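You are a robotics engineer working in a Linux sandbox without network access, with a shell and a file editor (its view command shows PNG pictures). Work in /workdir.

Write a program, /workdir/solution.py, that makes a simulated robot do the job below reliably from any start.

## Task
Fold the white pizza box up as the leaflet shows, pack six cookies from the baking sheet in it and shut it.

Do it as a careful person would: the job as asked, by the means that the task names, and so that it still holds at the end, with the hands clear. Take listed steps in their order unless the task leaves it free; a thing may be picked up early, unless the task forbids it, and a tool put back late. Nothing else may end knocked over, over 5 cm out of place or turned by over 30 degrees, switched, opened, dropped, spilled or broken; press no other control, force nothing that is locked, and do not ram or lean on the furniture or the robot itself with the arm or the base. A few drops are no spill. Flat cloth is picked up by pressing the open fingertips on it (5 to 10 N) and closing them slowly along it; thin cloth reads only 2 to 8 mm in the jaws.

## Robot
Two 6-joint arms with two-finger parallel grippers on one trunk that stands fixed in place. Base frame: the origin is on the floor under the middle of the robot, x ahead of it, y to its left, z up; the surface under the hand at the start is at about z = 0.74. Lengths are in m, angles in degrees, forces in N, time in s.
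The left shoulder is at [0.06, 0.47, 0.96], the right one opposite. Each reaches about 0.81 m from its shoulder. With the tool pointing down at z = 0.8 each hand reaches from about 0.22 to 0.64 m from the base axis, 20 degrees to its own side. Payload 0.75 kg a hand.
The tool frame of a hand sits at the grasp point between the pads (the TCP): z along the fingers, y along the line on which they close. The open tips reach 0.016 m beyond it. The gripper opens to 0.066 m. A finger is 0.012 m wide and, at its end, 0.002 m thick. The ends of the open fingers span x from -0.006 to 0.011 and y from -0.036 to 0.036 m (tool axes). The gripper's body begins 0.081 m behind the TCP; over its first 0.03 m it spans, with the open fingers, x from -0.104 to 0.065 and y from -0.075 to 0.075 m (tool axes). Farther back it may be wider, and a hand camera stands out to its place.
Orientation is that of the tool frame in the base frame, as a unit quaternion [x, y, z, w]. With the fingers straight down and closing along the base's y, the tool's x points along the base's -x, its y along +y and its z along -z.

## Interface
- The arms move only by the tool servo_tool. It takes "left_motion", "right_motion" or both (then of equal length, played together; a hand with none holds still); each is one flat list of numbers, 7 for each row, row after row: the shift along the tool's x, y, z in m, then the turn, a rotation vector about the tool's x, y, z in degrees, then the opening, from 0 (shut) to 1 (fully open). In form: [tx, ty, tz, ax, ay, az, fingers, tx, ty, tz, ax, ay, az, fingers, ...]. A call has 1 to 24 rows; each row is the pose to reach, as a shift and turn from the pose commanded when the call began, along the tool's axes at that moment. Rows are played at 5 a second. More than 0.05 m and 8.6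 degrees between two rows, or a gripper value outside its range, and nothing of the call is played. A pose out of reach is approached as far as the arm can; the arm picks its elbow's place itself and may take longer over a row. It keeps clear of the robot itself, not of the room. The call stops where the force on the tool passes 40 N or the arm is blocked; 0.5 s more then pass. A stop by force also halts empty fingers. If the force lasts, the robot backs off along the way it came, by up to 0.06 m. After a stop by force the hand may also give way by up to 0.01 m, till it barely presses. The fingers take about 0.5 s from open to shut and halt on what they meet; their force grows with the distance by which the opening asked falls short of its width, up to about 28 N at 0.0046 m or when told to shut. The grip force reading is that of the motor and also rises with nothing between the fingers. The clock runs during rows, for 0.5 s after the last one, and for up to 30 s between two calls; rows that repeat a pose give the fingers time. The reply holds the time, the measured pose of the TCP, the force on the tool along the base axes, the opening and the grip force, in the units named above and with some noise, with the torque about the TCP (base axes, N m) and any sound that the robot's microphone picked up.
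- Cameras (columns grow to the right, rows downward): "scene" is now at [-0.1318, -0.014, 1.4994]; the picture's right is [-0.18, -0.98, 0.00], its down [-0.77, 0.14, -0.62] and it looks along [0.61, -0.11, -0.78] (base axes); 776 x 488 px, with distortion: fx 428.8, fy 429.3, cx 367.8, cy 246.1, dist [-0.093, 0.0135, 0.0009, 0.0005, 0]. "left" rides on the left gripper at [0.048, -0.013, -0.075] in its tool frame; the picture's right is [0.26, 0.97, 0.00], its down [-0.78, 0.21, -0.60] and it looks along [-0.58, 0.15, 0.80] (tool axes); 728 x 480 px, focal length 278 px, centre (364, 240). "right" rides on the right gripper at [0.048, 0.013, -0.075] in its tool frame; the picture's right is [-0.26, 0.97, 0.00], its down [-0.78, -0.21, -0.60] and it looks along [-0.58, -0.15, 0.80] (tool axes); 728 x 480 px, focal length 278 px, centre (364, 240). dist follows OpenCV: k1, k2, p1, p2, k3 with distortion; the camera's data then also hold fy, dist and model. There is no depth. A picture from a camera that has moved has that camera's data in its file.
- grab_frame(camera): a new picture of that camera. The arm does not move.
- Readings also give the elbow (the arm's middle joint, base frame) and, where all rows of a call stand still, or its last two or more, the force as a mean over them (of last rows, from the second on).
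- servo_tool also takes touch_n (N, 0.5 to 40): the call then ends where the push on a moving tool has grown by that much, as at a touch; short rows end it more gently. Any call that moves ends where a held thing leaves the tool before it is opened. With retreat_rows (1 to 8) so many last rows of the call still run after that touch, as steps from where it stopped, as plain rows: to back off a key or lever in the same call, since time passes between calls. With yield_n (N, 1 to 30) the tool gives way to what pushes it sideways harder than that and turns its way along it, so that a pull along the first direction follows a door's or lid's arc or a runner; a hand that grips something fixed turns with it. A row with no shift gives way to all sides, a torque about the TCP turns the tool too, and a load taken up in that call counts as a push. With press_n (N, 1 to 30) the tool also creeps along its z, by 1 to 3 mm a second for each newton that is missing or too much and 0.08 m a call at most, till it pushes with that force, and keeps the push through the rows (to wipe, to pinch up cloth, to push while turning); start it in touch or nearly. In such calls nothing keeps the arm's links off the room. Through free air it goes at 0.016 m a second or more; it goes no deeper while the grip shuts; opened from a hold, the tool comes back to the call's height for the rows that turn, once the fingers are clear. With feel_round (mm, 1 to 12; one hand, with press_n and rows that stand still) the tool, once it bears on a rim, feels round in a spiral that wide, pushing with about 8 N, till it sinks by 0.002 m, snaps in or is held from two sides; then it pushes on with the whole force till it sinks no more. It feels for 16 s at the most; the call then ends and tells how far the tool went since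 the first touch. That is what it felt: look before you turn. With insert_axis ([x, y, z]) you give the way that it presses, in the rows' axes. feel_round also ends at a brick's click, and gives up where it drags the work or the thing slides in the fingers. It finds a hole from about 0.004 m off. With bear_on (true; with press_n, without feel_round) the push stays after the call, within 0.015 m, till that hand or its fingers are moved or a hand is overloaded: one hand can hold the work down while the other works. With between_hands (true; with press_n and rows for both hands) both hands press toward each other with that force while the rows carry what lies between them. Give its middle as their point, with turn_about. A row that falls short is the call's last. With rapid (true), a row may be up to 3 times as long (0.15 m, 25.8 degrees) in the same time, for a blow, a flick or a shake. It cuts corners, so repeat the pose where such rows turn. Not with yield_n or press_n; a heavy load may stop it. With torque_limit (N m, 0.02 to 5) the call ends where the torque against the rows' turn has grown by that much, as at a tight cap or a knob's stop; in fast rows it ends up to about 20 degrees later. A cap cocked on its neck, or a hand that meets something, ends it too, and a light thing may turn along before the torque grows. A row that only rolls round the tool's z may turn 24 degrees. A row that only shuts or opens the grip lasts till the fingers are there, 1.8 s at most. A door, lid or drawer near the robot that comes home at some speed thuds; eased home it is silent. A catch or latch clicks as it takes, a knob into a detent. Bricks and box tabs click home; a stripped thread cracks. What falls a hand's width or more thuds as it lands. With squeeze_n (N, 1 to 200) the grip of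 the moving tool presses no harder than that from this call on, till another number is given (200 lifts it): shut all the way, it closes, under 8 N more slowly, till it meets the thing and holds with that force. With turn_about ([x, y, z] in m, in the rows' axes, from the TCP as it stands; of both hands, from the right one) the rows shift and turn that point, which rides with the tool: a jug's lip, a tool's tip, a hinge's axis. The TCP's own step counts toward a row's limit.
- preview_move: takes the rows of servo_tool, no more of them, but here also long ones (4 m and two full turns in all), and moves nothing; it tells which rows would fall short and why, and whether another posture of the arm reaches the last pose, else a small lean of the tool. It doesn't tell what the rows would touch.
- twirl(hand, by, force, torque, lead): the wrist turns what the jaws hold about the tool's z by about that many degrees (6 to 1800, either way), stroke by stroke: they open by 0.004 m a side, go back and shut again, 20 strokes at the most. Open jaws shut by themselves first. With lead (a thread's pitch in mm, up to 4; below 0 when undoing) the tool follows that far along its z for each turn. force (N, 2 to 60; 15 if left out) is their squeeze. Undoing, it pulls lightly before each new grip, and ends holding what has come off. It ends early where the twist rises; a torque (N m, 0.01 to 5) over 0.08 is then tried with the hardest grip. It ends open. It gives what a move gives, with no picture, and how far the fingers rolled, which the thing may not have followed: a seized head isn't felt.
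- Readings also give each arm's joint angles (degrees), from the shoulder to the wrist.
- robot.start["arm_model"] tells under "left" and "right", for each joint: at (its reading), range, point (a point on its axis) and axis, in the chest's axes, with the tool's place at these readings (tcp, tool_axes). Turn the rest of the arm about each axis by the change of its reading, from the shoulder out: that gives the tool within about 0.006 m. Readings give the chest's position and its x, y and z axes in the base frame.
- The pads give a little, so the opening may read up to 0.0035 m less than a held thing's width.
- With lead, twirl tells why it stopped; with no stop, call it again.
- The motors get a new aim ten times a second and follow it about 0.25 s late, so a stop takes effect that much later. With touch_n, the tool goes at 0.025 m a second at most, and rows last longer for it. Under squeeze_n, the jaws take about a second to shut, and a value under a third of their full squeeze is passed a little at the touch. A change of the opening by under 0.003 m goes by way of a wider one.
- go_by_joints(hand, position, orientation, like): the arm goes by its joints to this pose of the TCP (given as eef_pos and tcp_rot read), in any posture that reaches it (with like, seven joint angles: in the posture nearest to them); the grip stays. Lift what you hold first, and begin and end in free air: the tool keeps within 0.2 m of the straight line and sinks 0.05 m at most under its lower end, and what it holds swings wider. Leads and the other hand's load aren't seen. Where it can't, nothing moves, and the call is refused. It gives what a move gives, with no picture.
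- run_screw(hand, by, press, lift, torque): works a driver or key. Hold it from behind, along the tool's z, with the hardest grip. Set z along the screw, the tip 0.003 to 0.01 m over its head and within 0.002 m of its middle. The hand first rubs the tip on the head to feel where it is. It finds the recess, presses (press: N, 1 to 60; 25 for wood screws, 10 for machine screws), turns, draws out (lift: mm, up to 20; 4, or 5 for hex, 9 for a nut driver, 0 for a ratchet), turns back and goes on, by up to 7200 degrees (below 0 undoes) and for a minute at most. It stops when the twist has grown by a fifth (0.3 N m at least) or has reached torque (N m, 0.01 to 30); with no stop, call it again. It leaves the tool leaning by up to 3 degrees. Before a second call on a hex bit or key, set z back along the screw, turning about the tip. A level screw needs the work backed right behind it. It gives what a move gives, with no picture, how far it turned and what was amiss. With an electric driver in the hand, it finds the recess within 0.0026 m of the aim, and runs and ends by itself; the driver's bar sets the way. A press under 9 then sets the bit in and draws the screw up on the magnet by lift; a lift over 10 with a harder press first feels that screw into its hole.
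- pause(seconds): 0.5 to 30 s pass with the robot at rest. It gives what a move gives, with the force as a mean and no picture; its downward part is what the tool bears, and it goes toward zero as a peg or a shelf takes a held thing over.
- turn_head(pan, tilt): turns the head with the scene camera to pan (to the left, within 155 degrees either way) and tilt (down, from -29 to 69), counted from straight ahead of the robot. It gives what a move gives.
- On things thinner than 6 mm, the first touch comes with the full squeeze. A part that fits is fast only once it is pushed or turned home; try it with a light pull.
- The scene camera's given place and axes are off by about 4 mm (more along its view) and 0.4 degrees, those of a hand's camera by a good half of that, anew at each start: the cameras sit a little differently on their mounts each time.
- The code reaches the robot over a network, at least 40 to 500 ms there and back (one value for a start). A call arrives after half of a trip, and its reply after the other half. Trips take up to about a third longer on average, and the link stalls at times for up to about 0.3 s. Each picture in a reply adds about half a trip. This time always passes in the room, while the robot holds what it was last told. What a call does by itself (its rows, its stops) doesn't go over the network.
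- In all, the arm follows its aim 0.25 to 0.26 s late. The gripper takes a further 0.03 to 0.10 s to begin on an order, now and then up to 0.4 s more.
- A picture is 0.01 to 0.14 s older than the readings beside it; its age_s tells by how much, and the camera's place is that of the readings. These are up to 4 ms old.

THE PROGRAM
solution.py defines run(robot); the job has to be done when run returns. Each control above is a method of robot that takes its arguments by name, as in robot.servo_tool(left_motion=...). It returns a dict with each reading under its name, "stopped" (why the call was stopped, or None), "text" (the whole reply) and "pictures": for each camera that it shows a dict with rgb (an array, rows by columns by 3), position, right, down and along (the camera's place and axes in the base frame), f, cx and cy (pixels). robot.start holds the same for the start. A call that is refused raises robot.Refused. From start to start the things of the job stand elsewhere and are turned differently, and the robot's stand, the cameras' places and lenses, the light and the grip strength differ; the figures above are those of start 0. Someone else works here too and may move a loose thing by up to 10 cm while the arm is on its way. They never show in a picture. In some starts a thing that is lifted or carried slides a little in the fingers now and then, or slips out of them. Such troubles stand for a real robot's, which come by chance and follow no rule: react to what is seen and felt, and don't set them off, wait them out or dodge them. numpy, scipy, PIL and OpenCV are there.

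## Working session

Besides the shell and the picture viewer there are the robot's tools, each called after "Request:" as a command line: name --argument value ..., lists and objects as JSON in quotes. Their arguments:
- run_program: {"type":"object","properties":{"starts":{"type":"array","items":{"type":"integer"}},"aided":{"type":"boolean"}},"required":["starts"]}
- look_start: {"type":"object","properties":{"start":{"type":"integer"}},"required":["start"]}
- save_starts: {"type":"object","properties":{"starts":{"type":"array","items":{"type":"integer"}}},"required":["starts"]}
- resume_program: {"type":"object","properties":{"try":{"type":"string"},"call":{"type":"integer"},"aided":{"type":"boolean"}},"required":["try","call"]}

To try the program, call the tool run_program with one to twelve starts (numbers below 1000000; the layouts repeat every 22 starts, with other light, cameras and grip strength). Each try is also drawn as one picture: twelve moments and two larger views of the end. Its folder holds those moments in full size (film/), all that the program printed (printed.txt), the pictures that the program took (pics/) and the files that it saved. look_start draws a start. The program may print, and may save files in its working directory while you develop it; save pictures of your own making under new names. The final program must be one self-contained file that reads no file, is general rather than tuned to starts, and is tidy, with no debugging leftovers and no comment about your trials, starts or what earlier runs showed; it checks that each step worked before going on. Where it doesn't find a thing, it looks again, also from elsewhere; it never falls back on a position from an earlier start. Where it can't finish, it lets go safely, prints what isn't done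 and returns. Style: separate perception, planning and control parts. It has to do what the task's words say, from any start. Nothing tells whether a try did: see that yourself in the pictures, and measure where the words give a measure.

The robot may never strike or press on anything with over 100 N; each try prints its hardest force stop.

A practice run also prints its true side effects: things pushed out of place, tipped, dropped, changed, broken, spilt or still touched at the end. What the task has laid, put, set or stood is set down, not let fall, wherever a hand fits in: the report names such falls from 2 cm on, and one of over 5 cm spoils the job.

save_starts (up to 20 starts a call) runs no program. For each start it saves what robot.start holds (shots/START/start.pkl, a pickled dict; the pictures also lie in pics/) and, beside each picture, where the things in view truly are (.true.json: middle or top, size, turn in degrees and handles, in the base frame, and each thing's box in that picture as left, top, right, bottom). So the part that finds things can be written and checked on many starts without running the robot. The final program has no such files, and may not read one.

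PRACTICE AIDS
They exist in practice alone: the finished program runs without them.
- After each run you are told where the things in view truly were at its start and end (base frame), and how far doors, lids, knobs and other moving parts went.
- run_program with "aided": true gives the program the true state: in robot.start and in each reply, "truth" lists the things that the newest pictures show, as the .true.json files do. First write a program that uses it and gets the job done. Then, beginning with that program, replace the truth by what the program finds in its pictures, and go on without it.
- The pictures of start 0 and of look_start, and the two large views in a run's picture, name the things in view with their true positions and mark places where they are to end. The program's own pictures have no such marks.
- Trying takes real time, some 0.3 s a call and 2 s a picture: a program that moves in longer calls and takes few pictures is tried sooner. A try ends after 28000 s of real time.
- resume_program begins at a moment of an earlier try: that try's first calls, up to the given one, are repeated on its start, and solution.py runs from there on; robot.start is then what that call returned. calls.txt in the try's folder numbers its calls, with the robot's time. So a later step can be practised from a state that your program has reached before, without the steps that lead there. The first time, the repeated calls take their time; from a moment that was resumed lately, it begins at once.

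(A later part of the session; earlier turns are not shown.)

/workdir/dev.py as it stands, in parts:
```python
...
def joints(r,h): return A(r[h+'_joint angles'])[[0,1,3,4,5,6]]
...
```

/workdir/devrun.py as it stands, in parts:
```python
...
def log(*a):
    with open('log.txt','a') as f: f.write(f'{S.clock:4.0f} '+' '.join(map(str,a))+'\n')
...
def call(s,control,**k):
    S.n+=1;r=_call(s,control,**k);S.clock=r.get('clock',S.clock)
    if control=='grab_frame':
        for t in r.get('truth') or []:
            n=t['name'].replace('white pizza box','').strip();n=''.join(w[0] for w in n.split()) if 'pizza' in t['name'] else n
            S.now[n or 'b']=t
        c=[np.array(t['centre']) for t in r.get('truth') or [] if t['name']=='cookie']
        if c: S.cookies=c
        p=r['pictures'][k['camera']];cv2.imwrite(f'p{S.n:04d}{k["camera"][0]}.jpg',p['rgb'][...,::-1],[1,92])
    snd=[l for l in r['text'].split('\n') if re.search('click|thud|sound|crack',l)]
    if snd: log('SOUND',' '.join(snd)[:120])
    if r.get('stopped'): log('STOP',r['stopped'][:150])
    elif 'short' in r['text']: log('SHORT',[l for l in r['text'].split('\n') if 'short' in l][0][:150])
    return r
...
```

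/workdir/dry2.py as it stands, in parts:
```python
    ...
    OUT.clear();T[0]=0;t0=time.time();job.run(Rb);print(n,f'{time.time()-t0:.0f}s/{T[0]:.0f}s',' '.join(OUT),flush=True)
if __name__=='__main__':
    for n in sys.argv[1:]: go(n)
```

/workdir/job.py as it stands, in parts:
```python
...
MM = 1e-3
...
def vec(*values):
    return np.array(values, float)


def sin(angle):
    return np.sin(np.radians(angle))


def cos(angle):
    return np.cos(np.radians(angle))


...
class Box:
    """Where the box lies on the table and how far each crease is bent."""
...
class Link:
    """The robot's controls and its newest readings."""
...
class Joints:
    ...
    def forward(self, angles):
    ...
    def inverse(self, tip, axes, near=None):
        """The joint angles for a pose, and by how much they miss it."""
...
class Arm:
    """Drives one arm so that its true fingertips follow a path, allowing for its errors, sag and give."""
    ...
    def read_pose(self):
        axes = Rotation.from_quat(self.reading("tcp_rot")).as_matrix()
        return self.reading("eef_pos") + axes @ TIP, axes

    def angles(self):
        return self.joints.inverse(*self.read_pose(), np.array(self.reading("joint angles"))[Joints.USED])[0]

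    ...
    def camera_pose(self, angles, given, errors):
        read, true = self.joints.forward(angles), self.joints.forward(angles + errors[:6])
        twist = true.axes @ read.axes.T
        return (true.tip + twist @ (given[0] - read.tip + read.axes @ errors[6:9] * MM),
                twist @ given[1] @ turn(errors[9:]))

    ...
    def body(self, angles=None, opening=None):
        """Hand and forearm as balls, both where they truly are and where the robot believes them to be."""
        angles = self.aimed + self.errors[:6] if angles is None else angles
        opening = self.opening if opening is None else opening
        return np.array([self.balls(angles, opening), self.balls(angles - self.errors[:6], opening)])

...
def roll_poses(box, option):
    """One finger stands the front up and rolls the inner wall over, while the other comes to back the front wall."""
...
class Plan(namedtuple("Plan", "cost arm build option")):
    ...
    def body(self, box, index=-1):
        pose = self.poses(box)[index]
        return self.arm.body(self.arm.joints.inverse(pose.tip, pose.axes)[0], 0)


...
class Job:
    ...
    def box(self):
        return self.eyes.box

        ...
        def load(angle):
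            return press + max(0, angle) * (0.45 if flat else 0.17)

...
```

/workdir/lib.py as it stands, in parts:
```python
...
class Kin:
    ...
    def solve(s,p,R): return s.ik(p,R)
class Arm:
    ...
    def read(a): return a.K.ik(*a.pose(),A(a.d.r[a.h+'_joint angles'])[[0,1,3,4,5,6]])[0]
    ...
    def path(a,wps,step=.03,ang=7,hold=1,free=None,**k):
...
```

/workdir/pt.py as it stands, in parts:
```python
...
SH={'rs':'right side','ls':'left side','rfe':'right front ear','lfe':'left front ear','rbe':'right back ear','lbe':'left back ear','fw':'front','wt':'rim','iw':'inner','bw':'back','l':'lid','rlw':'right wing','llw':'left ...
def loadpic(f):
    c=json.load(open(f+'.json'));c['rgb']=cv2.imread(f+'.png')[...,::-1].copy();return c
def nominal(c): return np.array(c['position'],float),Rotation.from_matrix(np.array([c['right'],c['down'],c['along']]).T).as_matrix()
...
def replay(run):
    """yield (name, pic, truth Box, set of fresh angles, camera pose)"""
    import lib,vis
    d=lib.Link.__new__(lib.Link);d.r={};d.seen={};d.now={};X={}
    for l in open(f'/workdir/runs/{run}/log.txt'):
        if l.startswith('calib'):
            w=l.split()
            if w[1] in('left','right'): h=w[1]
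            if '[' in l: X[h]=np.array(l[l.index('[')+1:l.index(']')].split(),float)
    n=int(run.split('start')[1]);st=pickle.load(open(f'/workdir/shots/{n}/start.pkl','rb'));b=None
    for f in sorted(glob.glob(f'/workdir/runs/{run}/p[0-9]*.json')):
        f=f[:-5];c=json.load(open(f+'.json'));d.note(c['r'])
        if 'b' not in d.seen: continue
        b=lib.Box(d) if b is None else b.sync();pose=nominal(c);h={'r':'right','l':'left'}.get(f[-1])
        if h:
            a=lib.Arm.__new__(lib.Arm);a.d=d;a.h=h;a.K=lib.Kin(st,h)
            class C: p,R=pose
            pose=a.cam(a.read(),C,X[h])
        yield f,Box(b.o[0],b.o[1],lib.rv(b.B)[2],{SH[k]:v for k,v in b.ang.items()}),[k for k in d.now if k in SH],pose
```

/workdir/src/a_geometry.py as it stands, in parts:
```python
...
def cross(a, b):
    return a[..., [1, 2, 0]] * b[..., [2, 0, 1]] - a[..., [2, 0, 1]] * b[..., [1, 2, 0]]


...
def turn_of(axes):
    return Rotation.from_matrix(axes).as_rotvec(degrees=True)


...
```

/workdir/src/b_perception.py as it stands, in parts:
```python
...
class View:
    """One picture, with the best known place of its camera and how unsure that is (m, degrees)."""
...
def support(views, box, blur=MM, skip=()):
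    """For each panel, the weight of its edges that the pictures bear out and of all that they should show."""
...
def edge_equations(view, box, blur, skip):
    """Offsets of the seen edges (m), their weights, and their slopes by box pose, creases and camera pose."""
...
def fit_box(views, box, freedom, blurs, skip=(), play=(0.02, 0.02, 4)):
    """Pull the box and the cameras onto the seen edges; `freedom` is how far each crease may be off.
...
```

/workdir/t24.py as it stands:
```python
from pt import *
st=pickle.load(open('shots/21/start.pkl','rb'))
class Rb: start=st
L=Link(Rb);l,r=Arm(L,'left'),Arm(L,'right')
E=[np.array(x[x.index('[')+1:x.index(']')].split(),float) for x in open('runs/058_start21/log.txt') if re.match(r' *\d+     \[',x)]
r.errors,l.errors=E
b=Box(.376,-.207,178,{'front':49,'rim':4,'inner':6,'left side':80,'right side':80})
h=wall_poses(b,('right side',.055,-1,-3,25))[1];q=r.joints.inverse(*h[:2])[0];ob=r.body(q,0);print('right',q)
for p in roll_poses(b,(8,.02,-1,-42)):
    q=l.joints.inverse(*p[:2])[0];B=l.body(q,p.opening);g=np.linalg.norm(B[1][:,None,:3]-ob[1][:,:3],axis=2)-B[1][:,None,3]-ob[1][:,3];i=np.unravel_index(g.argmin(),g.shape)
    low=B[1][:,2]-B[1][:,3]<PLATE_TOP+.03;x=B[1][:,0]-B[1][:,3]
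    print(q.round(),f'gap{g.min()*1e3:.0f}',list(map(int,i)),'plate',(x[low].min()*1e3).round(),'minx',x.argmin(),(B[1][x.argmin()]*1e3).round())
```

```bash
cd /workdir && cat > t25.py <<'EOF'
# dataset of true camera poses (fitted against the true box) for hand pictures
from pt import *
import os
def arms_for(n):
    st=pickle.load(open(f'/workdir/shots/{n%22}/start.pkl','rb'))
    class Rb: start=st
    L=Link(Rb);A={h:Arm(L,h) for h in('left','right')}
    for h,a in A.items():
        p,R=nominal(st['pictures'][h]);t,T=a.read_pose();a.mount=(T.T@(p-t),T.T@R)
    return A
def q_of(a,given):
    T=given[1]@a.mount[1].T;return a.joints.inverse(given[0]-T@a.mount[0],T)[0]
def errs(run): return [np.array(x[x.index('[')+1:x.index(']')].split(),float) for x in open(f'runs/{run}/log.txt') if re.match(r' *\d+     \[',x)][:2]
if __name__=='__main__':
  for run in sys.argv[1:]:
    n=int(run.split('start')[1]);A=arms_for(n);A['right'].errors,A['left'].errors=errs(run);out=[]
    B=[t for t in pickle.load(open(sorted(glob.glob(f'runs/{run}/k*.pkl'))[0],'rb'))['truth'].values() if t['name']=='white pizza box'][0]
    fs=sorted(glob.glob(f'runs/{run}/pics/*_left.json')+glob.glob(f'runs/{run}/pics/*_right.json'),key=lambda f:int(f.split('/')[-1].split('_')[0]))
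    for f in fs[2:]:
        k=int(f.split('/')[-1].split('_')[0]);h=f[:-5].split('_')[-1];c=loadpic(f[:-5]);a=A[h];g=nominal(c);q=q_of(a,g);kf=f'runs/{run}/k{k:04d}.pkl'
        if os.path.exists(kf):
            K=pickle.load(open(kf,'rb'));T=K['truth']
            if 'b' not in T or T['b']['tilt']: continue
            b0=Box(*K['box']);ang={SH[x]:t['now'] for x,t in T.items() if x in SH};box=Box(*T['b']['centre'][:2],T['b']['yaw'],b0.angles|ang);sight=0
        elif k<50: box=Box(*B['centre'][:2],B['yaw']);sight=1;T={}
        else: continue
        best=None
        p0,R0=a.camera_pose(q,g,a.errors);v0=View(c,p0,R0,(.01,1.5))
        for d in([(0,0,0)]+[(x*.008,y*.008,0) for x,y in((1,0),(-1,0),(0,1),(0,-1),(0,-2),(1,-2))]*(n==10)):
            v=copy.copy(v0);v.position=p0+d
            b2,_=fit_box([v],box,{x:1.5 for x,t in box.angles.items() if t>3},vec(9,6,4,3,2,1,1)*MM,play=(1e-5,1e-5,.3 if not sight else 1e-3));fo,sh=(x.sum() for x in support([v],b2))
            if best is None or fo-.35*sh>best[0]: best=fo-.35*sh,v,b2,fo,sh
        _,v,b2,fo,sh=best
        gap,w,_,J=edge_equations(v,b2,MM,());info=J.T@(J*w[:,None])
        if fo>.55*sh and fo>30: out.append(dict(run=run,k=k,h=h,q=q,given=g,seen=(v.position,v.axes),info=info,sight=sight,fo=fo,sh=sh))
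    pickle.dump(out,open(f'/tmp/ds_{run}.pkl','wb'));print(run,len(fs),len(out))
EOF
export OMP_NUM_THREADS=1; (python3 t25.py 058_start12 058_start14 058_start0 & python3 t25.py 058_start10 058_start4 058_start21; wait)
cat > t26.py <<'EOF'
from t25 import *
for run in sys.argv[1:]:
    D=pickle.load(open(f'/tmp/ds_{run}.pkl','rb'));A=arms_for(int(run.split('start')[1]))
    for h,a in A.items():
        S=[d for d in D if d['h']==h]
        def res(x,d):
            p,R=a.camera_pose(d['q'],d['given'],x);tip=(a.joints.forward(d['q']).tip-d['given'][0])@d['given'][1]
            return np.r_[(d['seen'][0]-p+(d['seen'][1]-R)@tip)/MM,turn_of(d['seen'][1]@R.T)]
        W=vec(1,1,1,3,3,3)
        x=least_squares(lambda x:np.r_[np.concatenate([res(x,d)*W for d in S]),x/np.repeat([4,4,1.5,.2],3)],np.zeros(12),loss='soft_l1').x
        r=np.array([res(x,d) for d in S]);e=errs(run)[h=='left'];r2=np.array([res(e,d) for d in S])
        print(run,h,len(S),x.round(1),'rms',r.std(0).round(2),'| used: mean',r2.mean(0).round(1),'sd',r2.std(0).round(1))
        if run[-2:]=='10':
            for d,y in zip(S,r):
                if d['sight']: print('   ',d['k'],d['q'].round(),y.round(1),round(d['fo']),round(d['sh']))
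EOF
python3 t26.py 058_start{0,10,4,12,14,21}
```

```text
058_start12 185 12
058_start14 31 10
058_start0 58 11
058_start10 45 14
058_start4 71 10
058_start21 62 15
058_start0 left 4 [-1.6  0.2 -0.6  2.8  1.8 -0.2 -1.7  1.   0.5  0.  -0.  -0. ] rms [1.42 0.46 1.54 0.26 0.44 0.17] | used: mean [-3.3 -3.  -0.1  0.   0.1  0.1] sd [1.5 0.5 1.6 0.2 0.4 0.2]
058_start0 right 7 [ 0.1 -0.9  1.4 -0.2 -1.9 -1.8 -0.4 -0.7  0.2 -0.1  0.   0. ] rms [1.19 2.12 1.26 0.28 0.18 0.76] | used: mean [-4.  -1.   0.7 -0.1  0.1 -0.1] sd [1.5 2.  1.5 0.3 0.2 0.8]
058_start10 left 5 [ 0.4  1.6 -3.  -1.4  2.7  2.6 -1.8 -3.7 -0.4 -0.1  0.   0.1] rms [0.92 2.78 1.4  0.57 0.18 0.17] | used: mean [  7.2 -12.3  -0.2   0.4  -0.2  -1.1] sd [3.2 1.6 0.7 0.5 0.3 0.2]
    41 [ 55.  60.  31.   0.  63. 162.] [-0.6 -6.2 -0.3  0.7 -0.1 -0.3] 93 108
    45 [54. 58. 29.  1. 82. 61.] [ 0.7 -0.   1.4  0.2  0.   0.1] 70 84
    48 [56. 62. 43.  2. 39. 22.] [-1.2  0.3  0.7 -0.1 -0.1 -0.2] 48 65
058_start10 right 9 [ 0.3 -0.8  0.8 -1.  -1.3 -2.7  3.  -1.   0.5  0.1 -0.   0. ] rms [10.12  0.96  1.4   0.35  0.27  0.48] | used: mean [ 5.6  3.1  0.1 -0.2 -0.2 -0.2] sd [10.   1.6  1.6  0.4  0.3  0.5]
    19 [ 34.   9. 117.   1.  55. 128.] [-1.   0.  -0.6 -0.5 -0.3 -0.1] 87 99
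    22 [ -1.  -5. 135.   1.  51. 133.] [ 0.  -2.2  1.4  0.2  0.1 -0. ] 67 76
    27 [ 31.  23. 107.   1.  51. -24.] [-1.2  0.7 -0.9  0.1  0.1 -0.1] 37 52
058_start4 left 3 [ 0.4  1.1 -1.5 -2.1  1.7  1.8  1.6 -0.7 -0.4 -0.1  0.   0. ] rms [0.77 0.18 0.65 0.13 0.13 0.14] | used: mean [ 4.  -1.8 -0.9  0.1 -0.2  0.3] sd [1.4 0.4 1.4 0.2 0.1 0.2]
058_start4 right 7 [-0.6 -0.  -0.3 -0.3  1.3  3.8 -0.5 -2.   4.6  0.  -0.   0. ] rms [1.99 1.48 0.7  0.09 0.19 0.09] | used: mean [ 2.9 -0.   0.1 -0.  -0.2  0.7] sd [3.  1.3 0.8 0.1 0.2 0.1]
058_start12 left 3 [ 1.1  0.1  0.8 -2.9 -1.4 -1.1 -0.5  1.6  1.1  0.  -0.  -0. ] rms [1.27 0.66 1.04 0.17 0.31 0.16] | used: mean [-0.4 -2.1 -1.3  0.1 -0.1  0.3] sd [1.9 0.7 0.5 0.3 0.4 0.1]
058_start12 right 9 [-0.4 -0.1 -0.5 -0.1  1.1 -4.4  1.6  2.3  0.3  0.   0.  -0. ] rms [1.57 0.81 0.9  0.11 0.25 0.31] | used: mean [ 4.7 -2.6  0.4 -0.  -0.3  0.1] sd [1.6 0.7 1.  0.1 0.2 0.3]
058_start14 left 3 [ 0.7  1.  -1.3 -1.8  1.2 -2.5 -1.3 -0.  -0.4  0.   0.1  0.1] rms [0.78 0.4  0.44 0.09 0.42 0.08] | used: mean [ 1.6 -5.  -1.6 -0.2  0.  -0.2] sd [0.6 0.5 0.4 0.1 0.4 0.1]
058_start14 right 7 [ 0.1 -0.1 -0.3 -0.5  0.  -2.   0.7  1.   0.2  0.2 -0.  -0. ] rms [1.31 0.96 1.   0.2  0.27 0.35] | used: mean [-1.1 -0.9 -0.  -0.1 -0.1  0.2] sd [1.4 0.9 1.1 0.2 0.3 0.3]
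058_start21 left 5 [-0.7  0.   0.5  2.4 -1.2 -1.4 -4.6 -1.1 -0.4  0.3  0.   0.1] rms [1.64 2.77 1.11 0.19 0.28 0.36] | used: mean [ 0.7 -2.4  0.5 -0.2  0.  -0.1] sd [1.5 2.3 1.9 0.2 0.5 0.7]
058_start21 right 10 [ 0.7 -0.2  0.1 -1.6 -0.4 -0.8  0.1 -0.6  0.2  0.1 -0.  -0. ] rms [1.76 1.61 0.87 0.28 0.24 0.47] | used: mean [-3.3 -1.4 -0.1 -0.3 -0.  -0.7] sd [1.7 1.4 0.9 0.3 0.2 0.5]
```

```bash
cd /workdir && python3 - <<'EOF'
s=open('t25.py').read()
s=s.replace("""    for f in fs[2:]:
        k=int(f.split('/')[-1].split('_')[0]);""","""    ks=sorted(int(f[-9:-5]) for f in glob.glob(f'runs/{run}/p????[lr].jpg'));assert len(ks)==len(fs)-2,(len(ks),len(fs))
    for f,k in zip(fs[2:],ks):
        """).replace("elif k<50:","elif k<45:")
open('t25.py','w').write(s)
EOF
export OMP_NUM_THREADS=1; (python3 t25.py 058_start12 058_start14 058_start0 & python3 t25.py 058_start10 058_start4 058_start21; wait); python3 t26.py 058_start{0,10,4,12,14,21}
```

```text
058_start12 185 84
058_start14 31 28
058_start0 58 53
058_start10 45 41
058_start4 71 57
058_start21 62 53
058_start0 left 6 [-1.5 -0.2  0.1  2.8  1.5 -0.2 -0.7 -0.5  0.7  0.  -0.1 -0.1] rms [1.31 1.   1.46 0.24 0.37 0.23] | used: mean [-4.4 -3.1  0.   0.   0.1 -0. ] sd [2.  0.8 1.5 0.2 0.4 0.2]
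058_start0 right 47 [ 0.2 -0.9  1.3  0.2 -1.7 -1.8 -1.  -0.7  0.9 -0.2 -0.2 -0.1] rms [0.82 1.62 0.75 0.24 0.32 0.29] | used: mean [-5.1  0.1  0.4 -0.1  0.   0.1] sd [0.7 0.9 0.9 0.2 0.4 0.3]
058_start10 left 5 [ 0.4  1.7 -3.1 -1.3  2.7  2.5 -1.7 -3.2 -0.4 -0.1  0.   0.1] rms [0.64 2.58 1.4  0.57 0.18 0.16] | used: mean [  7.  -12.3  -0.2   0.3  -0.2  -1.1] sd [2.7 1.5 0.7 0.5 0.3 0.1]
    30 [ 51.  47.  43.   0.  60. 111.] [ 0.7  2.1 -2.6 -1.   0.4 -0. ] 106 120
    33 [ 53.  57.  34.   0.  73. 110.] [ 0.5 -1.5  0.1  0.4  0.2  0.2] 63 75
    36 [ 55.  60.  31.   0.  63. 162.] [-0.3 -5.6 -0.4  0.7 -0.1 -0.3] 93 108
    39 [54. 58. 29.  1. 82. 61.] [ 0.9 -0.2  1.4  0.2  0.   0.1] 70 84
058_start10 right 36 [ 0.2 -0.8  1.  -1.1 -1.2 -2.8  3.7  0.7  0.4 -0.  -0.  -0. ] rms [1.03 1.13 0.84 0.19 0.28 0.26] | used: mean [-1.   2.1 -0.4 -0.3 -0.2 -0.1] sd [1.7 1.4 1.  0.2 0.3 0.3]
    7 [31. 12. 97.  0. 71. 62.] [-0.6 -0.4  1.9  0.4 -0.1  0.1] 92 106
    10 [36. 30. 86.  1. 66. 71.] [ 0.3 -0.5  1.   0.4  0.4  0. ] 72 85
    13 [ 25.  15. 110.   0.  41. -11.] [ 2.3 -0.4 -1.5  0.7 -0.3  0.3] 80 94
    16 [ 34.   9. 117.   1.  55. 128.] [-2.   0.5 -0.1 -0.2 -0.5 -0.2] 87 99
    19 [ -1.  -5. 135.   1.  51. 133.] [-0.5 -1.2  1.8  0.2 -0.3 -0.1] 67 76
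058_start4 left 15 [ 0.6  0.7 -0.9 -2.4  1.2  1.7  1.6 -1.4 -1.8 -0.1  0.2  0.1] rms [0.77 0.66 1.48 0.16 0.27 0.3 ] | used: mean [ 0.4  1.9  0.   0.3 -0.4  0. ] sd [2.5 2.3 2.  0.4 0.3 0.3]
058_start4 right 42 [-0.6  0.1  0.  -0.3  0.9  4.3 -1.1 -2.7  2.6  0.2 -0.1 -0. ] rms [0.87 1.42 1.39 0.3  0.29 0.3 ] | used: mean [ 3.3  0.1 -0.4 -0.3 -0.2  0.3] sd [0.9 1.2 1.4 0.3 0.3 0.3]
058_start12 left 10 [ 1.1  0.2  0.1 -2.3 -1.  -1.3 -2.8  0.   2.4 -0.1 -0.3 -0.1] rms [1.91 0.86 1.15 0.23 0.36 0.2 ] | used: mean [ 0.3 -1.8 -0.8 -0.2  0.1  0.3] sd [1.8 1.  1.4 0.3 0.4 0.2]
058_start12 right 74 [-0.5 -0.1  0.2 -0.1  0.3 -4.3  1.7  3.5 -3.5  0.3 -0.1 -0.1] rms [0.96 1.26 1.45 0.22 0.29 0.36] | used: mean [ 2.7 -3.9  1.2 -0.2 -0.3 -0.1] sd [1.6 1.5 1.5 0.3 0.3 0.3]
058_start14 left 5 [ 0.6  1.1 -1.5 -1.8  1.4 -2.5 -1.3  0.1 -0.7  0.1  0.1  0.1] rms [0.76 0.43 0.9  0.07 0.37 0.07] | used: mean [ 1.5 -4.6 -1.1 -0.2  0.  -0.2] sd [0.7 0.8 0.7 0.1 0.4 0.1]
058_start14 right 23 [ 0.2 -0.1  0.  -0.7 -0.3 -1.4  1.4  2.5 -0.7  0.1 -0.1 -0.1] rms [0.89 0.63 0.67 0.15 0.18 0.36] | used: mean [-3.3 -0.6  0.3 -0.3 -0.3 -0.1] sd [1.1 0.6 0.6 0.2 0.2 0.4]
058_start21 left 11 [-0.6 -0.4  1.   2.2 -1.2 -1.5 -3.8 -1.5  0.3  0.3 -0.   0. ] rms [1.83 1.39 1.76 0.38 0.35 0.22] | used: mean [-0.5 -1.6  0.7 -0.2 -0.3 -0.3] sd [2.  1.4 2.5 0.4 0.5 0.5]
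058_start21 right 42 [ 0.7  0.   0.1 -1.8 -0.6 -1.   0.8  0.2 -1.1  0.1 -0.1 -0. ] rms [0.99 1.05 0.84 0.26 0.24 0.36] | used: mean [-3.4 -2.1  0.2 -0.4 -0.1 -0.2] sd [1.  0.8 0.8 0.3 0.2 0.4]
```

```bash
cd /workdir && cat > t27.py <<'EOF'
from t25 import *
def load(a,q):
    chain=a.joints.forward(q);lines,L=chain.jacobian[3:].T,np.zeros(6)
    for c,n,m in((chain.points[2],2,.6),(chain.points[4],4,1.),(chain.tip-chain.axes[:,2]*.116,6,1.06)): L[:n]-=m*cross(lines[:n],c-chain.points[:n])[:,2]
    return L
rows=[];G=0
for run in sys.argv[1:]:
    D=pickle.load(open(f'/tmp/ds_{run}.pkl','rb'));A=arms_for(int(run.split('start')[1]))
    for h,a in A.items():
        S=[d for d in D if d['h']==h];x0=errs(run)[h=='left'];last=None
        def res(x,d):
            p,R=a.camera_pose(d['q'],d['given'],x);tip=(a.joints.forward(d['q']).tip-d['given'][0])@d['given'][1]
            return np.r_[(d['seen'][0]-p+(d['seen'][1]-R)@tip)/MM,turn_of(d['seen'][1]@R.T)*3]
        for d in S:
            if last is not None and np.abs(d['q']-last).max()<3: continue
            last=d['q'];r=res(x0,d);J=np.array([(r-res(x0+e*.01,d))/.01 for e in np.eye(12)]).T
            rows.append(dict(g=G,r=r+J@x0,J=J,q=d['q'],L=load(a,d['q']),h=h,run=run,k=d['k']))
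        G+=1
pickle.dump((rows,G),open('/tmp/rows.pkl','wb'))
EOF
python3 t27.py 058_start{0,10,4,12,14,21}; cat > t28.py <<'EOF'
from pt import *
rows,G=pickle.load(open('/tmp/rows.pkl','rb'));print(len(rows))
def fit(name,glob_f,per_f=None,pp=1,show=True):
    ng=glob_f(rows[0]).shape[1];npr=per_f(rows[0]).shape[1] if per_f else 0;n=12+npr
    A=np.zeros((len(rows)*6,G*n+ng));y=np.concatenate([d['r'] for d in rows])
    for i,d in enumerate(rows):
        A[6*i:6*i+6,d['g']*n:d['g']*n+12]=d['J'];A[6*i:6*i+6,G*n:]=glob_f(d)
        if per_f: A[6*i:6*i+6,d['g']*n+12:d['g']*n+n]=per_f(d)
    P=np.diag(1/np.r_[np.tile(np.r_[np.repeat([4,4,1.5,.2],3),np.ones(npr)*pp],G),np.ones(ng)*30]**2)
    N=A.T@A+P;x=np.linalg.solve(N,A.T@y);r=(y-A@x).reshape(-1,6)
    ev=(r**2).sum()+x@P@x+np.linalg.slogdet(N)[1]-np.linalg.slogdet(P)[1]
    print(name,'rms',r.std(0).round(2),'ev',round(ev),x[G*n:].round(2) if show else '');return x,r
Z=lambda d:np.zeros((6,1))
fit('none',Z)
fit('flex',lambda d:d['J'][:,1:5]*d['L'][1:5])
fit('flex+play',lambda d:np.c_[d['J'][:,1:5]*d['L'][1:5],d['J'][:,3:5]*np.tanh(d['L'][3:5]/.01)])
fit('per flex',Z,lambda d:d['J'][:,1:5]*d['L'][1:5],3)
for pp in(.3,1):
  x,r=fit('per scale',Z,lambda d:d['J'][:,:6]*np.radians(d['q']-[30,30,90,0,60,0]),pp)
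  fit('per sincos',Z,lambda d:np.c_[d['J'][:,:6]*sin(d['q']),d['J'][:,:6]*cos(d['q'])],pp)
  fit('per sincos2',Z,lambda d:np.c_[d['J'][:,:6]*sin(2*d['q']),d['J'][:,:6]*cos(2*d['q'])],pp)
  fit('flex+per sincos',lambda d:d['J'][:,1:5]*d['L'][1:5],lambda d:np.c_[d['J'][:,:6]*sin(d['q']),d['J'][:,:6]*cos(d['q'])],pp)
fit('per base',Z,lambda d:np.eye(6),2)
fit('cam global',lambda d:d['J'][:,6:])
EOF
python3 t28.py
```

```text
242
none rms [1.08 1.2  1.22 0.82 0.94 0.94] ev 2394 [0.]
flex rms [1.05 1.2  1.21 0.83 0.93 0.93] ev 2401 [ 0.06  0.21  1.34 -5.43]
flex+play rms [1.06 1.19 1.21 0.82 0.92 0.94] ev 2421 [ 0.07  0.22  7.74 -6.76 -0.17  0.04]
per flex rms [1.02 1.14 1.15 0.82 0.9  0.93] ev 2377 [0.]
per scale rms [0.98 1.03 1.16 0.81 0.91 0.87] ev 2296 [0.]
per sincos rms [0.97 1.01 1.16 0.81 0.91 0.83] ev 2282 [0.]
per sincos2 rms [0.94 0.97 1.13 0.82 0.9  0.82] ev 2305 [0.]
flex+per sincos rms [0.97 1.   1.16 0.81 0.91 0.83] ev 2304 [ 0.11  0.01 -0.4  -4.24]
per scale rms [0.96 1.01 1.14 0.83 0.91 0.87] ev 2375 [0.]
per sincos rms [0.94 0.97 1.13 0.82 0.91 0.82] ev 2389 [0.]
per sincos2 rms [0.92 0.96 1.11 0.82 0.9  0.82] ev 2487 [0.]
flex+per sincos rms [0.93 0.97 1.13 0.82 0.91 0.82] ev 2409 [ 0.48 -0.67 -2.83 -2.35]
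per base rms [0.93 0.89 1.14 0.76 0.9  0.9 ] ev 2188 [0.]
cam global rms [1.07 1.21 1.22 0.82 0.94 0.94] ev 2445 [-0.41  0.54 -0.01  0.11 -0.56  0.64]
```

```bash
cd /workdir && sed -n 69,181p lib.py; grep -n -A42 '^class Flap' skills.py; for f in runs/057*/log.txt; do echo $f; grep 'dx' $f | head -24 | cut -c1-100 | awk 'NR%4==2'; done
```

```text
    def width(a): return a.d.r[a.h+'_gripper_width']
    def force(a): return A(a.d.r[a.h+'_force'])
    def moment(a): return A(a.d.r[a.h+'_moment'])
    def pose(a):
        R=Rot.from_quat(a.d.r[a.h+'_tcp_rot']).as_matrix();return a.d.r[a.h+'_eef_pos']+R@TIP,R
    def read(a): return a.K.ik(*a.pose(),A(a.d.r[a.h+'_joint angles'])[[0,1,3,4,5,6]])[0]
    def off(a): return a.x[:6]+a.loc
    def true(a): return a.K.fk(a.read()+a.off())[:2]
    def want(a): return a.K.fk(a.qd+a.off())[:2]
    def rebase(a): a.qd=a.read();a.cmd=a.command(a.qd,a.s)
    def command(a,q,s,F=0,arm=0):
        p,R,J,P=a.K.fk(q);X=J[3:].T;g=np.zeros(6)
        for pt,j,m in((P[2],2,.6),(P[4],4,1),(p-R[:,2]*.116,6,1.06)): g[:j]-=m*cross(X[:j],pt-P[:j])[:,2]
        e=A([0,1.04,.7,3.2,2.56,0])*g-s*(A([.1,.11,.23,.14,.22,.16])+A([0,.62,.18,0,0,0])*np.abs(g))
        f=F*UP if np.isscalar(F) else F
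        return a.K.fk(q-e-a.GIVE*(J.T@np.r_[f,np.cross(R[:,1]*arm,f)]))[:2]
    def plan(a,wps,step,ang):
        """wps: (p,R[,opening[,press[,lever]]])"""
        p,R=a.want();v=A([a.g,a.F,a.side]);q=a.qd;s=a.s;seq=[]
        for w in wps:
            p1,R1=A(w[0],float),w[1];v1=A([v[i] if len(w)<=i+2 or w[i+2] is None else w[i+2] for i in range(3)])
            r=rv(R.T@R1);n=int(max(np.linalg.norm(p1-p)/step,np.linalg.norm(r)/ang))+1
            for i in range(1,n+1):
                qn,e=a.K.ik(p+(p1-p)*i/n,R@turn(r*i/n),q+a.off());qn=qn-a.off();g,F,arm=v1 if i==n else v+(v1-v)*i/n
                if e>2e-3: raise Unreachable(f'{a.h} {e:.3f} {f1(qn)} {f1(p1,3)}')
                s=np.clip(s+(qn-q)/.15,-1,1);q=qn
                if F>3: s[1]=1
                seq.append((*a.command(q,s,F,arm),g,q,s,F,arm))
            p,R,v=p1,R1,v1
        return seq
    def path(a,wps,step=.03,ang=7,hold=1,free=None,**k):
        raw=a.plan(wps,step,ang);seq=[];p,R=a.cmd
        for x in raw:
            r=rv(R.T@x[1]);n=int(max(np.linalg.norm(x[0]-p)/.046,np.linalg.norm(r)/8.3))+1
            seq+=[(p+(x[0]-p)*i/n,R@turn(r*i/n),*x[2:]) for i in range(1,n+1)];p,R=x[:2]
        g=a.g
        for i,x in enumerate(seq):
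            rest=[y[2] for y in seq[i:]];final=all(abs(y-rest[-1])<.0032 for y in rest)
            want=rest[-1] if final else x[2]
            if abs(want-g)>=.0032: g=want
            seq[i]=(*x[:2],g,*x[3:])
        seq+=[seq[-1]]*hold
        while seq:
            part,seq=seq[:24],seq[24:];p0,R0=a.cmd;p0=p0-R0@TIP
            rows=[float(x) for p,R,g,*_ in part for x in(*(R0.T@(p-R@TIP-p0)),*rv(R0.T@R),min(1,max(0,g/OPEN)))]
            r=a.d.call('servo_tool',**{a.h+'_motion':rows},**k)
            a.cmd=part[-1][:2];a.g,a.qd,a.s,a.F,a.side=part[-1][2:];a.last=a.want()
            if 'short' in r['text']: 
                log('SHORT',[l for l in r['text'].split('\n') if 'short' in l][0][:200]);a.cmd=a.pose();a.qd=a.read();a.F=0;return False
            if r['stopped']:
                log('STOP',r['stopped'][:150]);a.stops+='force' in r['stopped'];a.cmd=a.pose();a.qd=a.read();a.F=0;return False
        if (a.F==0 if free is None else free): a.rebase()
        return True
    def go(a,*w,fix=0,**k):
        ok=a.path([w],**k)
        for i in range(fix):
            if ok and np.linalg.norm(a.true()[0]-w[0])>.0012: ok=a.path([w],**k)
        return ok
    def above(a,p,R,z,q):
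        up=A([*p[:2],max(p[2],z)]);u=unit([*(p-a.K.pt[0])[:2],0])
        for back in np.arange(0,.12,.01):
            q1,e=a.K.ik(up-u*back,R,q)
            if e<1e-4 and q1[2]>min(22,q[2]-1): break
        return up-u*back,q1
    def route(a,p,R,g=None,z=.83):
        p0,R0=a.want();up,q0=a.above(p0,R0,z,a.qd+a.off());top,q1=a.above(p,R,z,a.K.solve(p,R)[0])
        n=int(np.abs(q1-q0).max()/25)+1;wps=[(up,R0)] if up[2]>p0[2]+.002 else []
        for u in np.arange(1,n+1)/n:
            q=q0+(q1-q0)*u;c,Q=a.K.fk(q)[:2];wps.append((a.above(c,Q,up[2]+(top[2]-up[2])*u,q)[0],Q,g))
        return wps+[(p,R,g)]
    def travel(a,p,R,g=None,z=.83,**k): return a.path(a.route(p,R,g,z),step=.04,ang=8,**k)
    def both(a,q=None,w=None):
        q=a.qd+a.off() if q is None else q;return A([a.body(q,w),a.body(q-a.off(),w)])
    def shut(a,g=0,S=200):
        p,R=a.want();a.go(p,R,g,squeeze_n=S,hold=3)
        for i in range(5):
            w=a.width()
            if w<.004: break
            a.d.call('pause',seconds=.5)
            if w-a.width()<.0006: break
    def body(a,q=None,w=None):
        p,R,_,P=a.K.fk(a.qd+a.off() if q is None else q);S=HAND.copy();S[:8,1]+=np.sign(S[:8,1])*(a.g if w is None else w)/2
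        u=np.linspace(0,1,6)[:,None];return np.r_[np.c_[p+S[:,:3]@R.T,S[:,3]],np.c_[P[3]+(P[2]-P[3])*u,np.full(6,.042)]]
    def rep(a,tag='',B=np.eye(3)):
        p,R=a.true();w,W=a.last
        log(a.d.n,tag,a.h[0],'e',f1(B.T@(p-w)*1e3),f1(B.T@rv(R@W.T)),'F',f1(B.T@a.force(),0),f"w {a.width()*1e3:.1f} {a.d.r[a.h+'_grip_force']:.0f}",a.d.state())
    def cam(a,q,c,x):
        t,T=a.K.fk(q)[:2];t1,T1=a.K.fk(q+x[:6])[:2];Rd=T1@T.T
        return t1+Rd@(c.p-t+T@x[6:9]*1e-3),Rd@c.R@turn(x[9:12])
    def calib(a,b):
        c=vis.Cam(a.d.pic(a.h));q=a.read();b.sync();o,B=b.o-[0,0,.0015],b.B
        c2=vis.Cam(c.c);c2.p,c2.R=a.cam(q,c,a.x)
        p,R,n,m=vis.fit_flat(c2,o,B,**({} if len(a.obs)<2 else dict(ranges=(12,8,5,3,3))))
        if n<45 or m>0.35: log('calib bad',n,m);return
        a.obs.append((q,c.p,c.R,o+B@p,B@R));a.refit();log('calib',a.h,n,round(m,2),f1(a.x))
    def touch(a,p,R):
        a.travel(p+UP*.009,R,0)
        for dz in(0,.004,.008):
            a.go(p-UP*dz,R,0,12,0,hold=2,step=.005);z=a.true()[0][2]
            if z>p[2]-dz-.003: break
        a.taps.append((a.read(),p[2]));log('touch',a.h,dz,f'{(z-p[2])*1e3:.1f}',f1(a.force(),0));a.path([(p+UP*.004,R,0,0),(p+UP*.03,R)]);a.refit();log('calib',f1(a.x))
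    def refit(a):
        class C: pass
        def res(x,obs):
            out=[]
            for q,C.p,C.R,p,R in obs:
                pc,Rc=a.cam(q,C,x);v=C.R.T@(a.K.fk(q)[0]-C.p);out+=[*(p+R@v-pc-Rc@v)*1e3,*rv(R@Rc.T)*3]
            return out+[(a.K.fk(q+x[:6])[0][2]-z)*3e3 for q,z in a.taps]
        a.x=least_squares(lambda x:np.r_[res(x,a.obs),x[:6]/4,x[6:9]/1.5,x[9:]/.2],a.x).x
PAN={'rs':('b',(96.5,0),0,48.1),'ls':('b',(-96.5,0),180,48.1),
'rfe':('rs',(120.8,-98),-90,60.8),'lfe':('ls',(-120.8,-98),-90,60.8),'rbe':('rs',(120.8,98),90,57.6),'lbe':('ls',(-120.8,98),90,57.6),
'fw':('b',(0,-101.5),-90,48.2),'wt':('fw',(0,-149.7),-90,6.9),'iw':('wt',(0,-156.6),-90,47),
'bw':('b',(0,101.5),90,48.5),'l':('bw',(0,150),90,192.5),'rlw':('l',(92,260),0,40),'llw':('l',(-92,260),180,40),'lf':('l',(0,342.5),90,40.9)}
24:class Flap:
25-    N=21
26-    def __init__(f,a,b,k,ys=(0,.02,-.02,.04,-.04,.06,-.06),cap=42):
27-        f.a=a;f.b=b;f.k=k;f.L=PAN[k][3]*1e-3+.0035*(k=='iw');f.d=.016;f.z=0;f.t0=-2.7;f.miss=0;f.gain=1;f.cap=cap;f.locate()
28-        def fn(o): f.y,f.s=o;return[f.P(0,.066,.03),f.P(0,.066)]+[f.P(t,.055) for t in(14,21,27,33,39)]
29-        f.y,f.s=best(a,fn,[(y,s) for y in ys if abs(y)<.05 or k[-1]!='w' or y*f.H[:,1]@b.B[:,1]<0 for s in(1,-1)],k);f.cost=a.cost
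30-        q=a.K.solve(*f.P(0,.05))[0]
31-        for t in range(0,cap+1,2):
32-            q,e=a.K.ik(*f.P(t,.05),q)
33-            if t>20 and not(e<1e-4 and 14<q[4]-a.off()[4]<123 and q[2]>30): break
34-            f.cap=t
35-    def locate(f):
36-        b=f.b;f.o,f.H=b.hinge(f.k);f.ph=b.ang[f.k]
37-        if f.k=='iw': f.o,f.H=b.hinge('wt');f.o=f.o+f.H[:,0]*.0035;f.ph+=b.ang['wt']
38-    def sync(f): f.a.d.pic(f.a.h);f.b.sync();f.locate()
39-    def P(f,t,w,z=0,dx=0):
40-        R=f.H@rot('y',-t)@frame([0,0,-1],[f.s,0,0]);return f.o+f.H@A([-f.d-dx,f.y,f.z+z+.0015+.002*max(0,sin(t))])+R[:,1]*f.s*(w/2+.001),R
41-    def W(f,t,w,g=None,N=None,dx=0,z=0): return(*f.P(t,w,z,dx),w if g is None else g,f.N if N is None else N,-f.s*(w/2+.002))
42-    def pt(f,ph,r): return f.d+r*cos(ph)+.0015*sin(ph),-.0015+r*sin(ph)-.0015*cos(ph)
43-    def gap(f,ph,t):
44-        X,Z=f.pt(ph,np.linspace(0,f.L,193));s=-X*sin(t)+Z*cos(t);u=X*cos(t)+Z*sin(t)-np.maximum(0,s-.012)*.12
45-        return(u[s>=0].max() if(s>=0).any() else u[-1])-.002
46-    def roll(f,ph,s):
47-        X,Z=f.pt(ph,f.L);t=np.degrees(np.arctan2(Z,X)-np.arcsin(min(1,s/np.hypot(X,Z))))
48-        if ph>90+t: X,Z=f.pt(ph,f.L-s);t=np.degrees(np.arctan2(Z,X))
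49-        return t
50-    def share(f):
51-        a=f.a;R=a.true()[1];F=a.force();M=a.moment()-np.cross(R@TIP,F);return .5+f.s*(M@np.cross(R[:,1],UP))/max(F[2],5)/.068
52-    def rep(f,tag): f.a.rep(tag,f.H)
53-    def settle(f):
54-        p,R=f.a.true();w=f.a.width();t=np.degrees(np.arcsin(R[2,1]*f.s));f.z=np.clip((p-R[:,1]*f.s*(w/2+.001))[2]-f.o[2]-.0015,-.003,.003)
55-    def track(f,ph0,t0,top):
56-        X,Z=f.pt(ph0,f.L);s=0 if ph0<2 else max(0,Z*cos(t0)-X*sin(t0));out=[]
57-        for ph in np.arange(ph0,top,.5):
58-            X,Z=f.pt(ph,f.L);t=np.degrees(np.arctan2(Z,X)-np.arcsin(min(1,s/np.hypot(X,Z))))
59-            if t>f.cap or ph-t>88: break
60-            out.append((max(t,t0)+1e-4*len(out),f.gap(ph,t),ph))
61-        return A(out).T
62-    def seat(f,flat):
63-        a=f.a;t=-2.6+(0 if flat else .2 if f.ph<8 else .9);f.z=0;f.N*=f.gain;N=f.N
64-        a.go(*f.P(t,OPEN,.005),OPEN,fix=1);ok=a.go(*f.W(t,OPEN,N=N*.77),hold=1);Fs=[]
65-        if ok: f.settle()
66-        for i in range(3):
runs/057_start1/log.txt
llw dx3 t-2.5 ti-2.7/-2.6 sh0.6/-0.0 F24 w59/59/58 S12 Fx2/3 tilt0.2 -> 13.3
llw dx0 t-2.5 ti-2.5/-2.4 sh0.5/0.1 F22 w59/59/58 S13 Fx-0/1 tilt0.1 -> 13.3
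llw dx6 t-2.5 ti-2.6/-2.3 sh0.3/-0.1 F24 w59/59/58 S13 Fx5/7 tilt0.3 -> 13.8
ls dx3 t-2.5 ti-2.5/-2.6 sh0.2/-0.0 F23 w60/60/59 S12 Fx2/2 tilt0.2 -> 13.8
ls dx0 t-2.5 ti-2.3/-2.5 sh-0.0/0.1 F24 w59/59/58 S13 Fx-1/-0 tilt0.1 -> 13.3
ls dx6 t-2.5 ti-2.6/-2.6 sh0.6/-0.1 F23 w59/59/58 S13 Fx4/4 tilt-0.0 -> 13.7
runs/057_start12/log.txt
llw dx3 t-2.5 ti-2.7/-2.3 sh0.5/-0.1 F21 w61/62/39 S12 Fx8/-4 tilt-1.2 -> 0.3
llw dx0 t-2.5 ti-2.7/-2.2 sh0.7/0.2 F19 w63/63/41 S12 Fx1/-8 tilt-1.1 -> 0.7
llw dx6 t-2.5 ti-2.8/-1.4 sh0.8/-0.2 F22 w62/62/62 S14 Fx11/10 tilt0.9 -> 17.0
runs/057_start17/log.txt
llw dx3 t-2.5 ti-2.7/-1.6 sh1.1/-0.2 F20 w60/60/39 S13 Fx8/-2 tilt-0.4 -> 0.3
llw dx0 t-2.5 ti-2.7/-2.4 sh1.1/0.1 F20 w61/60/60 S13 Fx5/7 tilt0.1 -> 13.3
llw dx6 t-2.5 ti-2.4/-1.6 sh0.7/-0.1 F23 w63/63/62 S12 Fx8/8 tilt0.7 -> 14.6
ls dx3 t-2.5 ti-2.2/-2.1 sh0.3/-0.1 F23 w62/61/40 S12 Fx3/-6 tilt-0.2 -> 0.1
ls dx0 t-2.5 ti-2.6/-2.5 sh1.0/0.4 F25 w63/62/62 S12 Fx-2/0 tilt-0.4 -> 12.8
ls dx6 t-2.5 ti-2.4/-2.2 sh1.0/-0.1 F23 w62/62/61 S12 Fx6/6 tilt0.3 -> 13.7
runs/057_start4/log.txt
llw dx3 t-2.5 ti-2.7/-2.3 sh1.1/-0.1 F22 w58/59/58 S14 Fx6/7 tilt0.4 -> 13.9
llw dx0 t-2.5 ti-2.5/-2.2 sh0.4/-0.1 F21 w60/60/59 S14 Fx3/3 tilt0.0 -> 13.3
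llw dx6 t-2.5 ti-2.7/-1.8 sh1.0/-0.2 F25 w59/59/59 S13 Fx9/9 tilt0.3 -> 13.5
ls dx3 t-2.5 ti-2.4/-2.3 sh0.4/-0.1 F22 w61/61/60 S14 Fx5/6 tilt0.1 -> 13.9
ls dx0 t-2.5 ti-2.5/-2.4 sh0.2/0.1 F20 w62/62/61 S13 Fx-1/2 tilt0.1 -> 13.9
ls dx6 t-2.5 ti-2.3/-1.7 sh0.1/-0.2 F22 w62/61/60 S13 Fx6/6 tilt0.2 -> 14.2
```

```bash
cd /workdir && cat >> t24.py <<'EOF'
np.set_printoptions(precision=0)
for i in (3,7,11):
    p=roll_poses(b,(8,.02,-1,-42))[i];q=l.joints.inverse(*p[:2])[0];B=l.body(q,p.opening)[1]*1e3
    print(i,p.axes.round(2).tolist());print([(k,B[k].round().tolist()) for k in range(8,20) if B[k,0]-B[k,3]<225])
EOF
python3 t24.py | tail -6; grep -l "meet the robot" runs/0[45]*/log.txt | head -20; grep -n -B1 -A12 "def plate\|def best" skills.py | head -50
```

```text
3 [[0.76, -0.03, 0.65], [0.39, -0.79, -0.48], [0.53, 0.62, -0.59]]
[(14, [242.0, -37.0, 880.0, 31.0]), (15, [219.0, -49.0, 863.0, 31.0]), (16, [250.0, -1.0, 926.0, 40.0]), (17, [216.0, 24.0, 954.0, 45.0]), (18, [189.0, 95.0, 1016.0, 42.0]), (19, [179.0, 124.0, 1042.0, 42.0])]
7 [[0.75, -0.03, 0.66], [0.28, -0.89, -0.36], [0.6, 0.45, -0.66]]
[(14, [239.0, -85.0, 853.0, 31.0]), (15, [217.0, -93.0, 833.0, 31.0]), (16, [247.0, -59.0, 904.0, 40.0]), (17, [212.0, -40.0, 937.0, 45.0]), (18, [186.0, 41.0, 987.0, 42.0]), (19, [177.0, 73.0, 1008.0, 42.0])]
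11 [[0.75, -0.03, 0.66], [0.14, -0.97, -0.2], [0.65, 0.24, -0.72]]
[(14, [238.0, -99.0, 831.0, 31.0]), (15, [216.0, -103.0, 810.0, 31.0]), (16, [245.0, -85.0, 887.0, 40.0]), (17, [210.0, -75.0, 922.0, 45.0]), (18, [185.0, 12.0, 962.0, 42.0]), (19, [175.0, 47.0, 979.0, 42.0])]
runs/043_start4/log.txt
runs/044_start4/log.txt
runs/045_start13/log.txt
runs/046_start4/log.txt
runs/046_start9/log.txt
runs/047_start13/log.txt
runs/048_start6/log.txt
runs/049_start13/log.txt
runs/051_start19/log.txt
runs/058_start21/log.txt
11-    return c
12:def best(a,fn,options,tag='',other=True,step=.7,quiet=False):
13-    S=a.o.both() if other is True else other;out=[]
14-    for i,o in enumerate(options):
15-        if out and min(out)[0]<i*step: break
16-        out.append((strain(a,fn(o),S)+i*step,i,o))
17-    c,i,o=min(out);a.cost=c-i*step
18-    if c-i*step>12 and not quiet: log('STRAIN',tag,round(c-i*step),o)
19-    return o
20-def lean(a,p,t,R):
21-    u=unit([*(p-a.K.pt[0])[:2],0]);return rot(np.cross(u,UP),t)@R
22-def park(a):
23-    s=1 if a.h=='left' else -1;p=A([.27,s*.40,.95]);a.travel(p,rot('z',-s*45)@DOWN,z=.9,hold=0)
24-class Flap:
```

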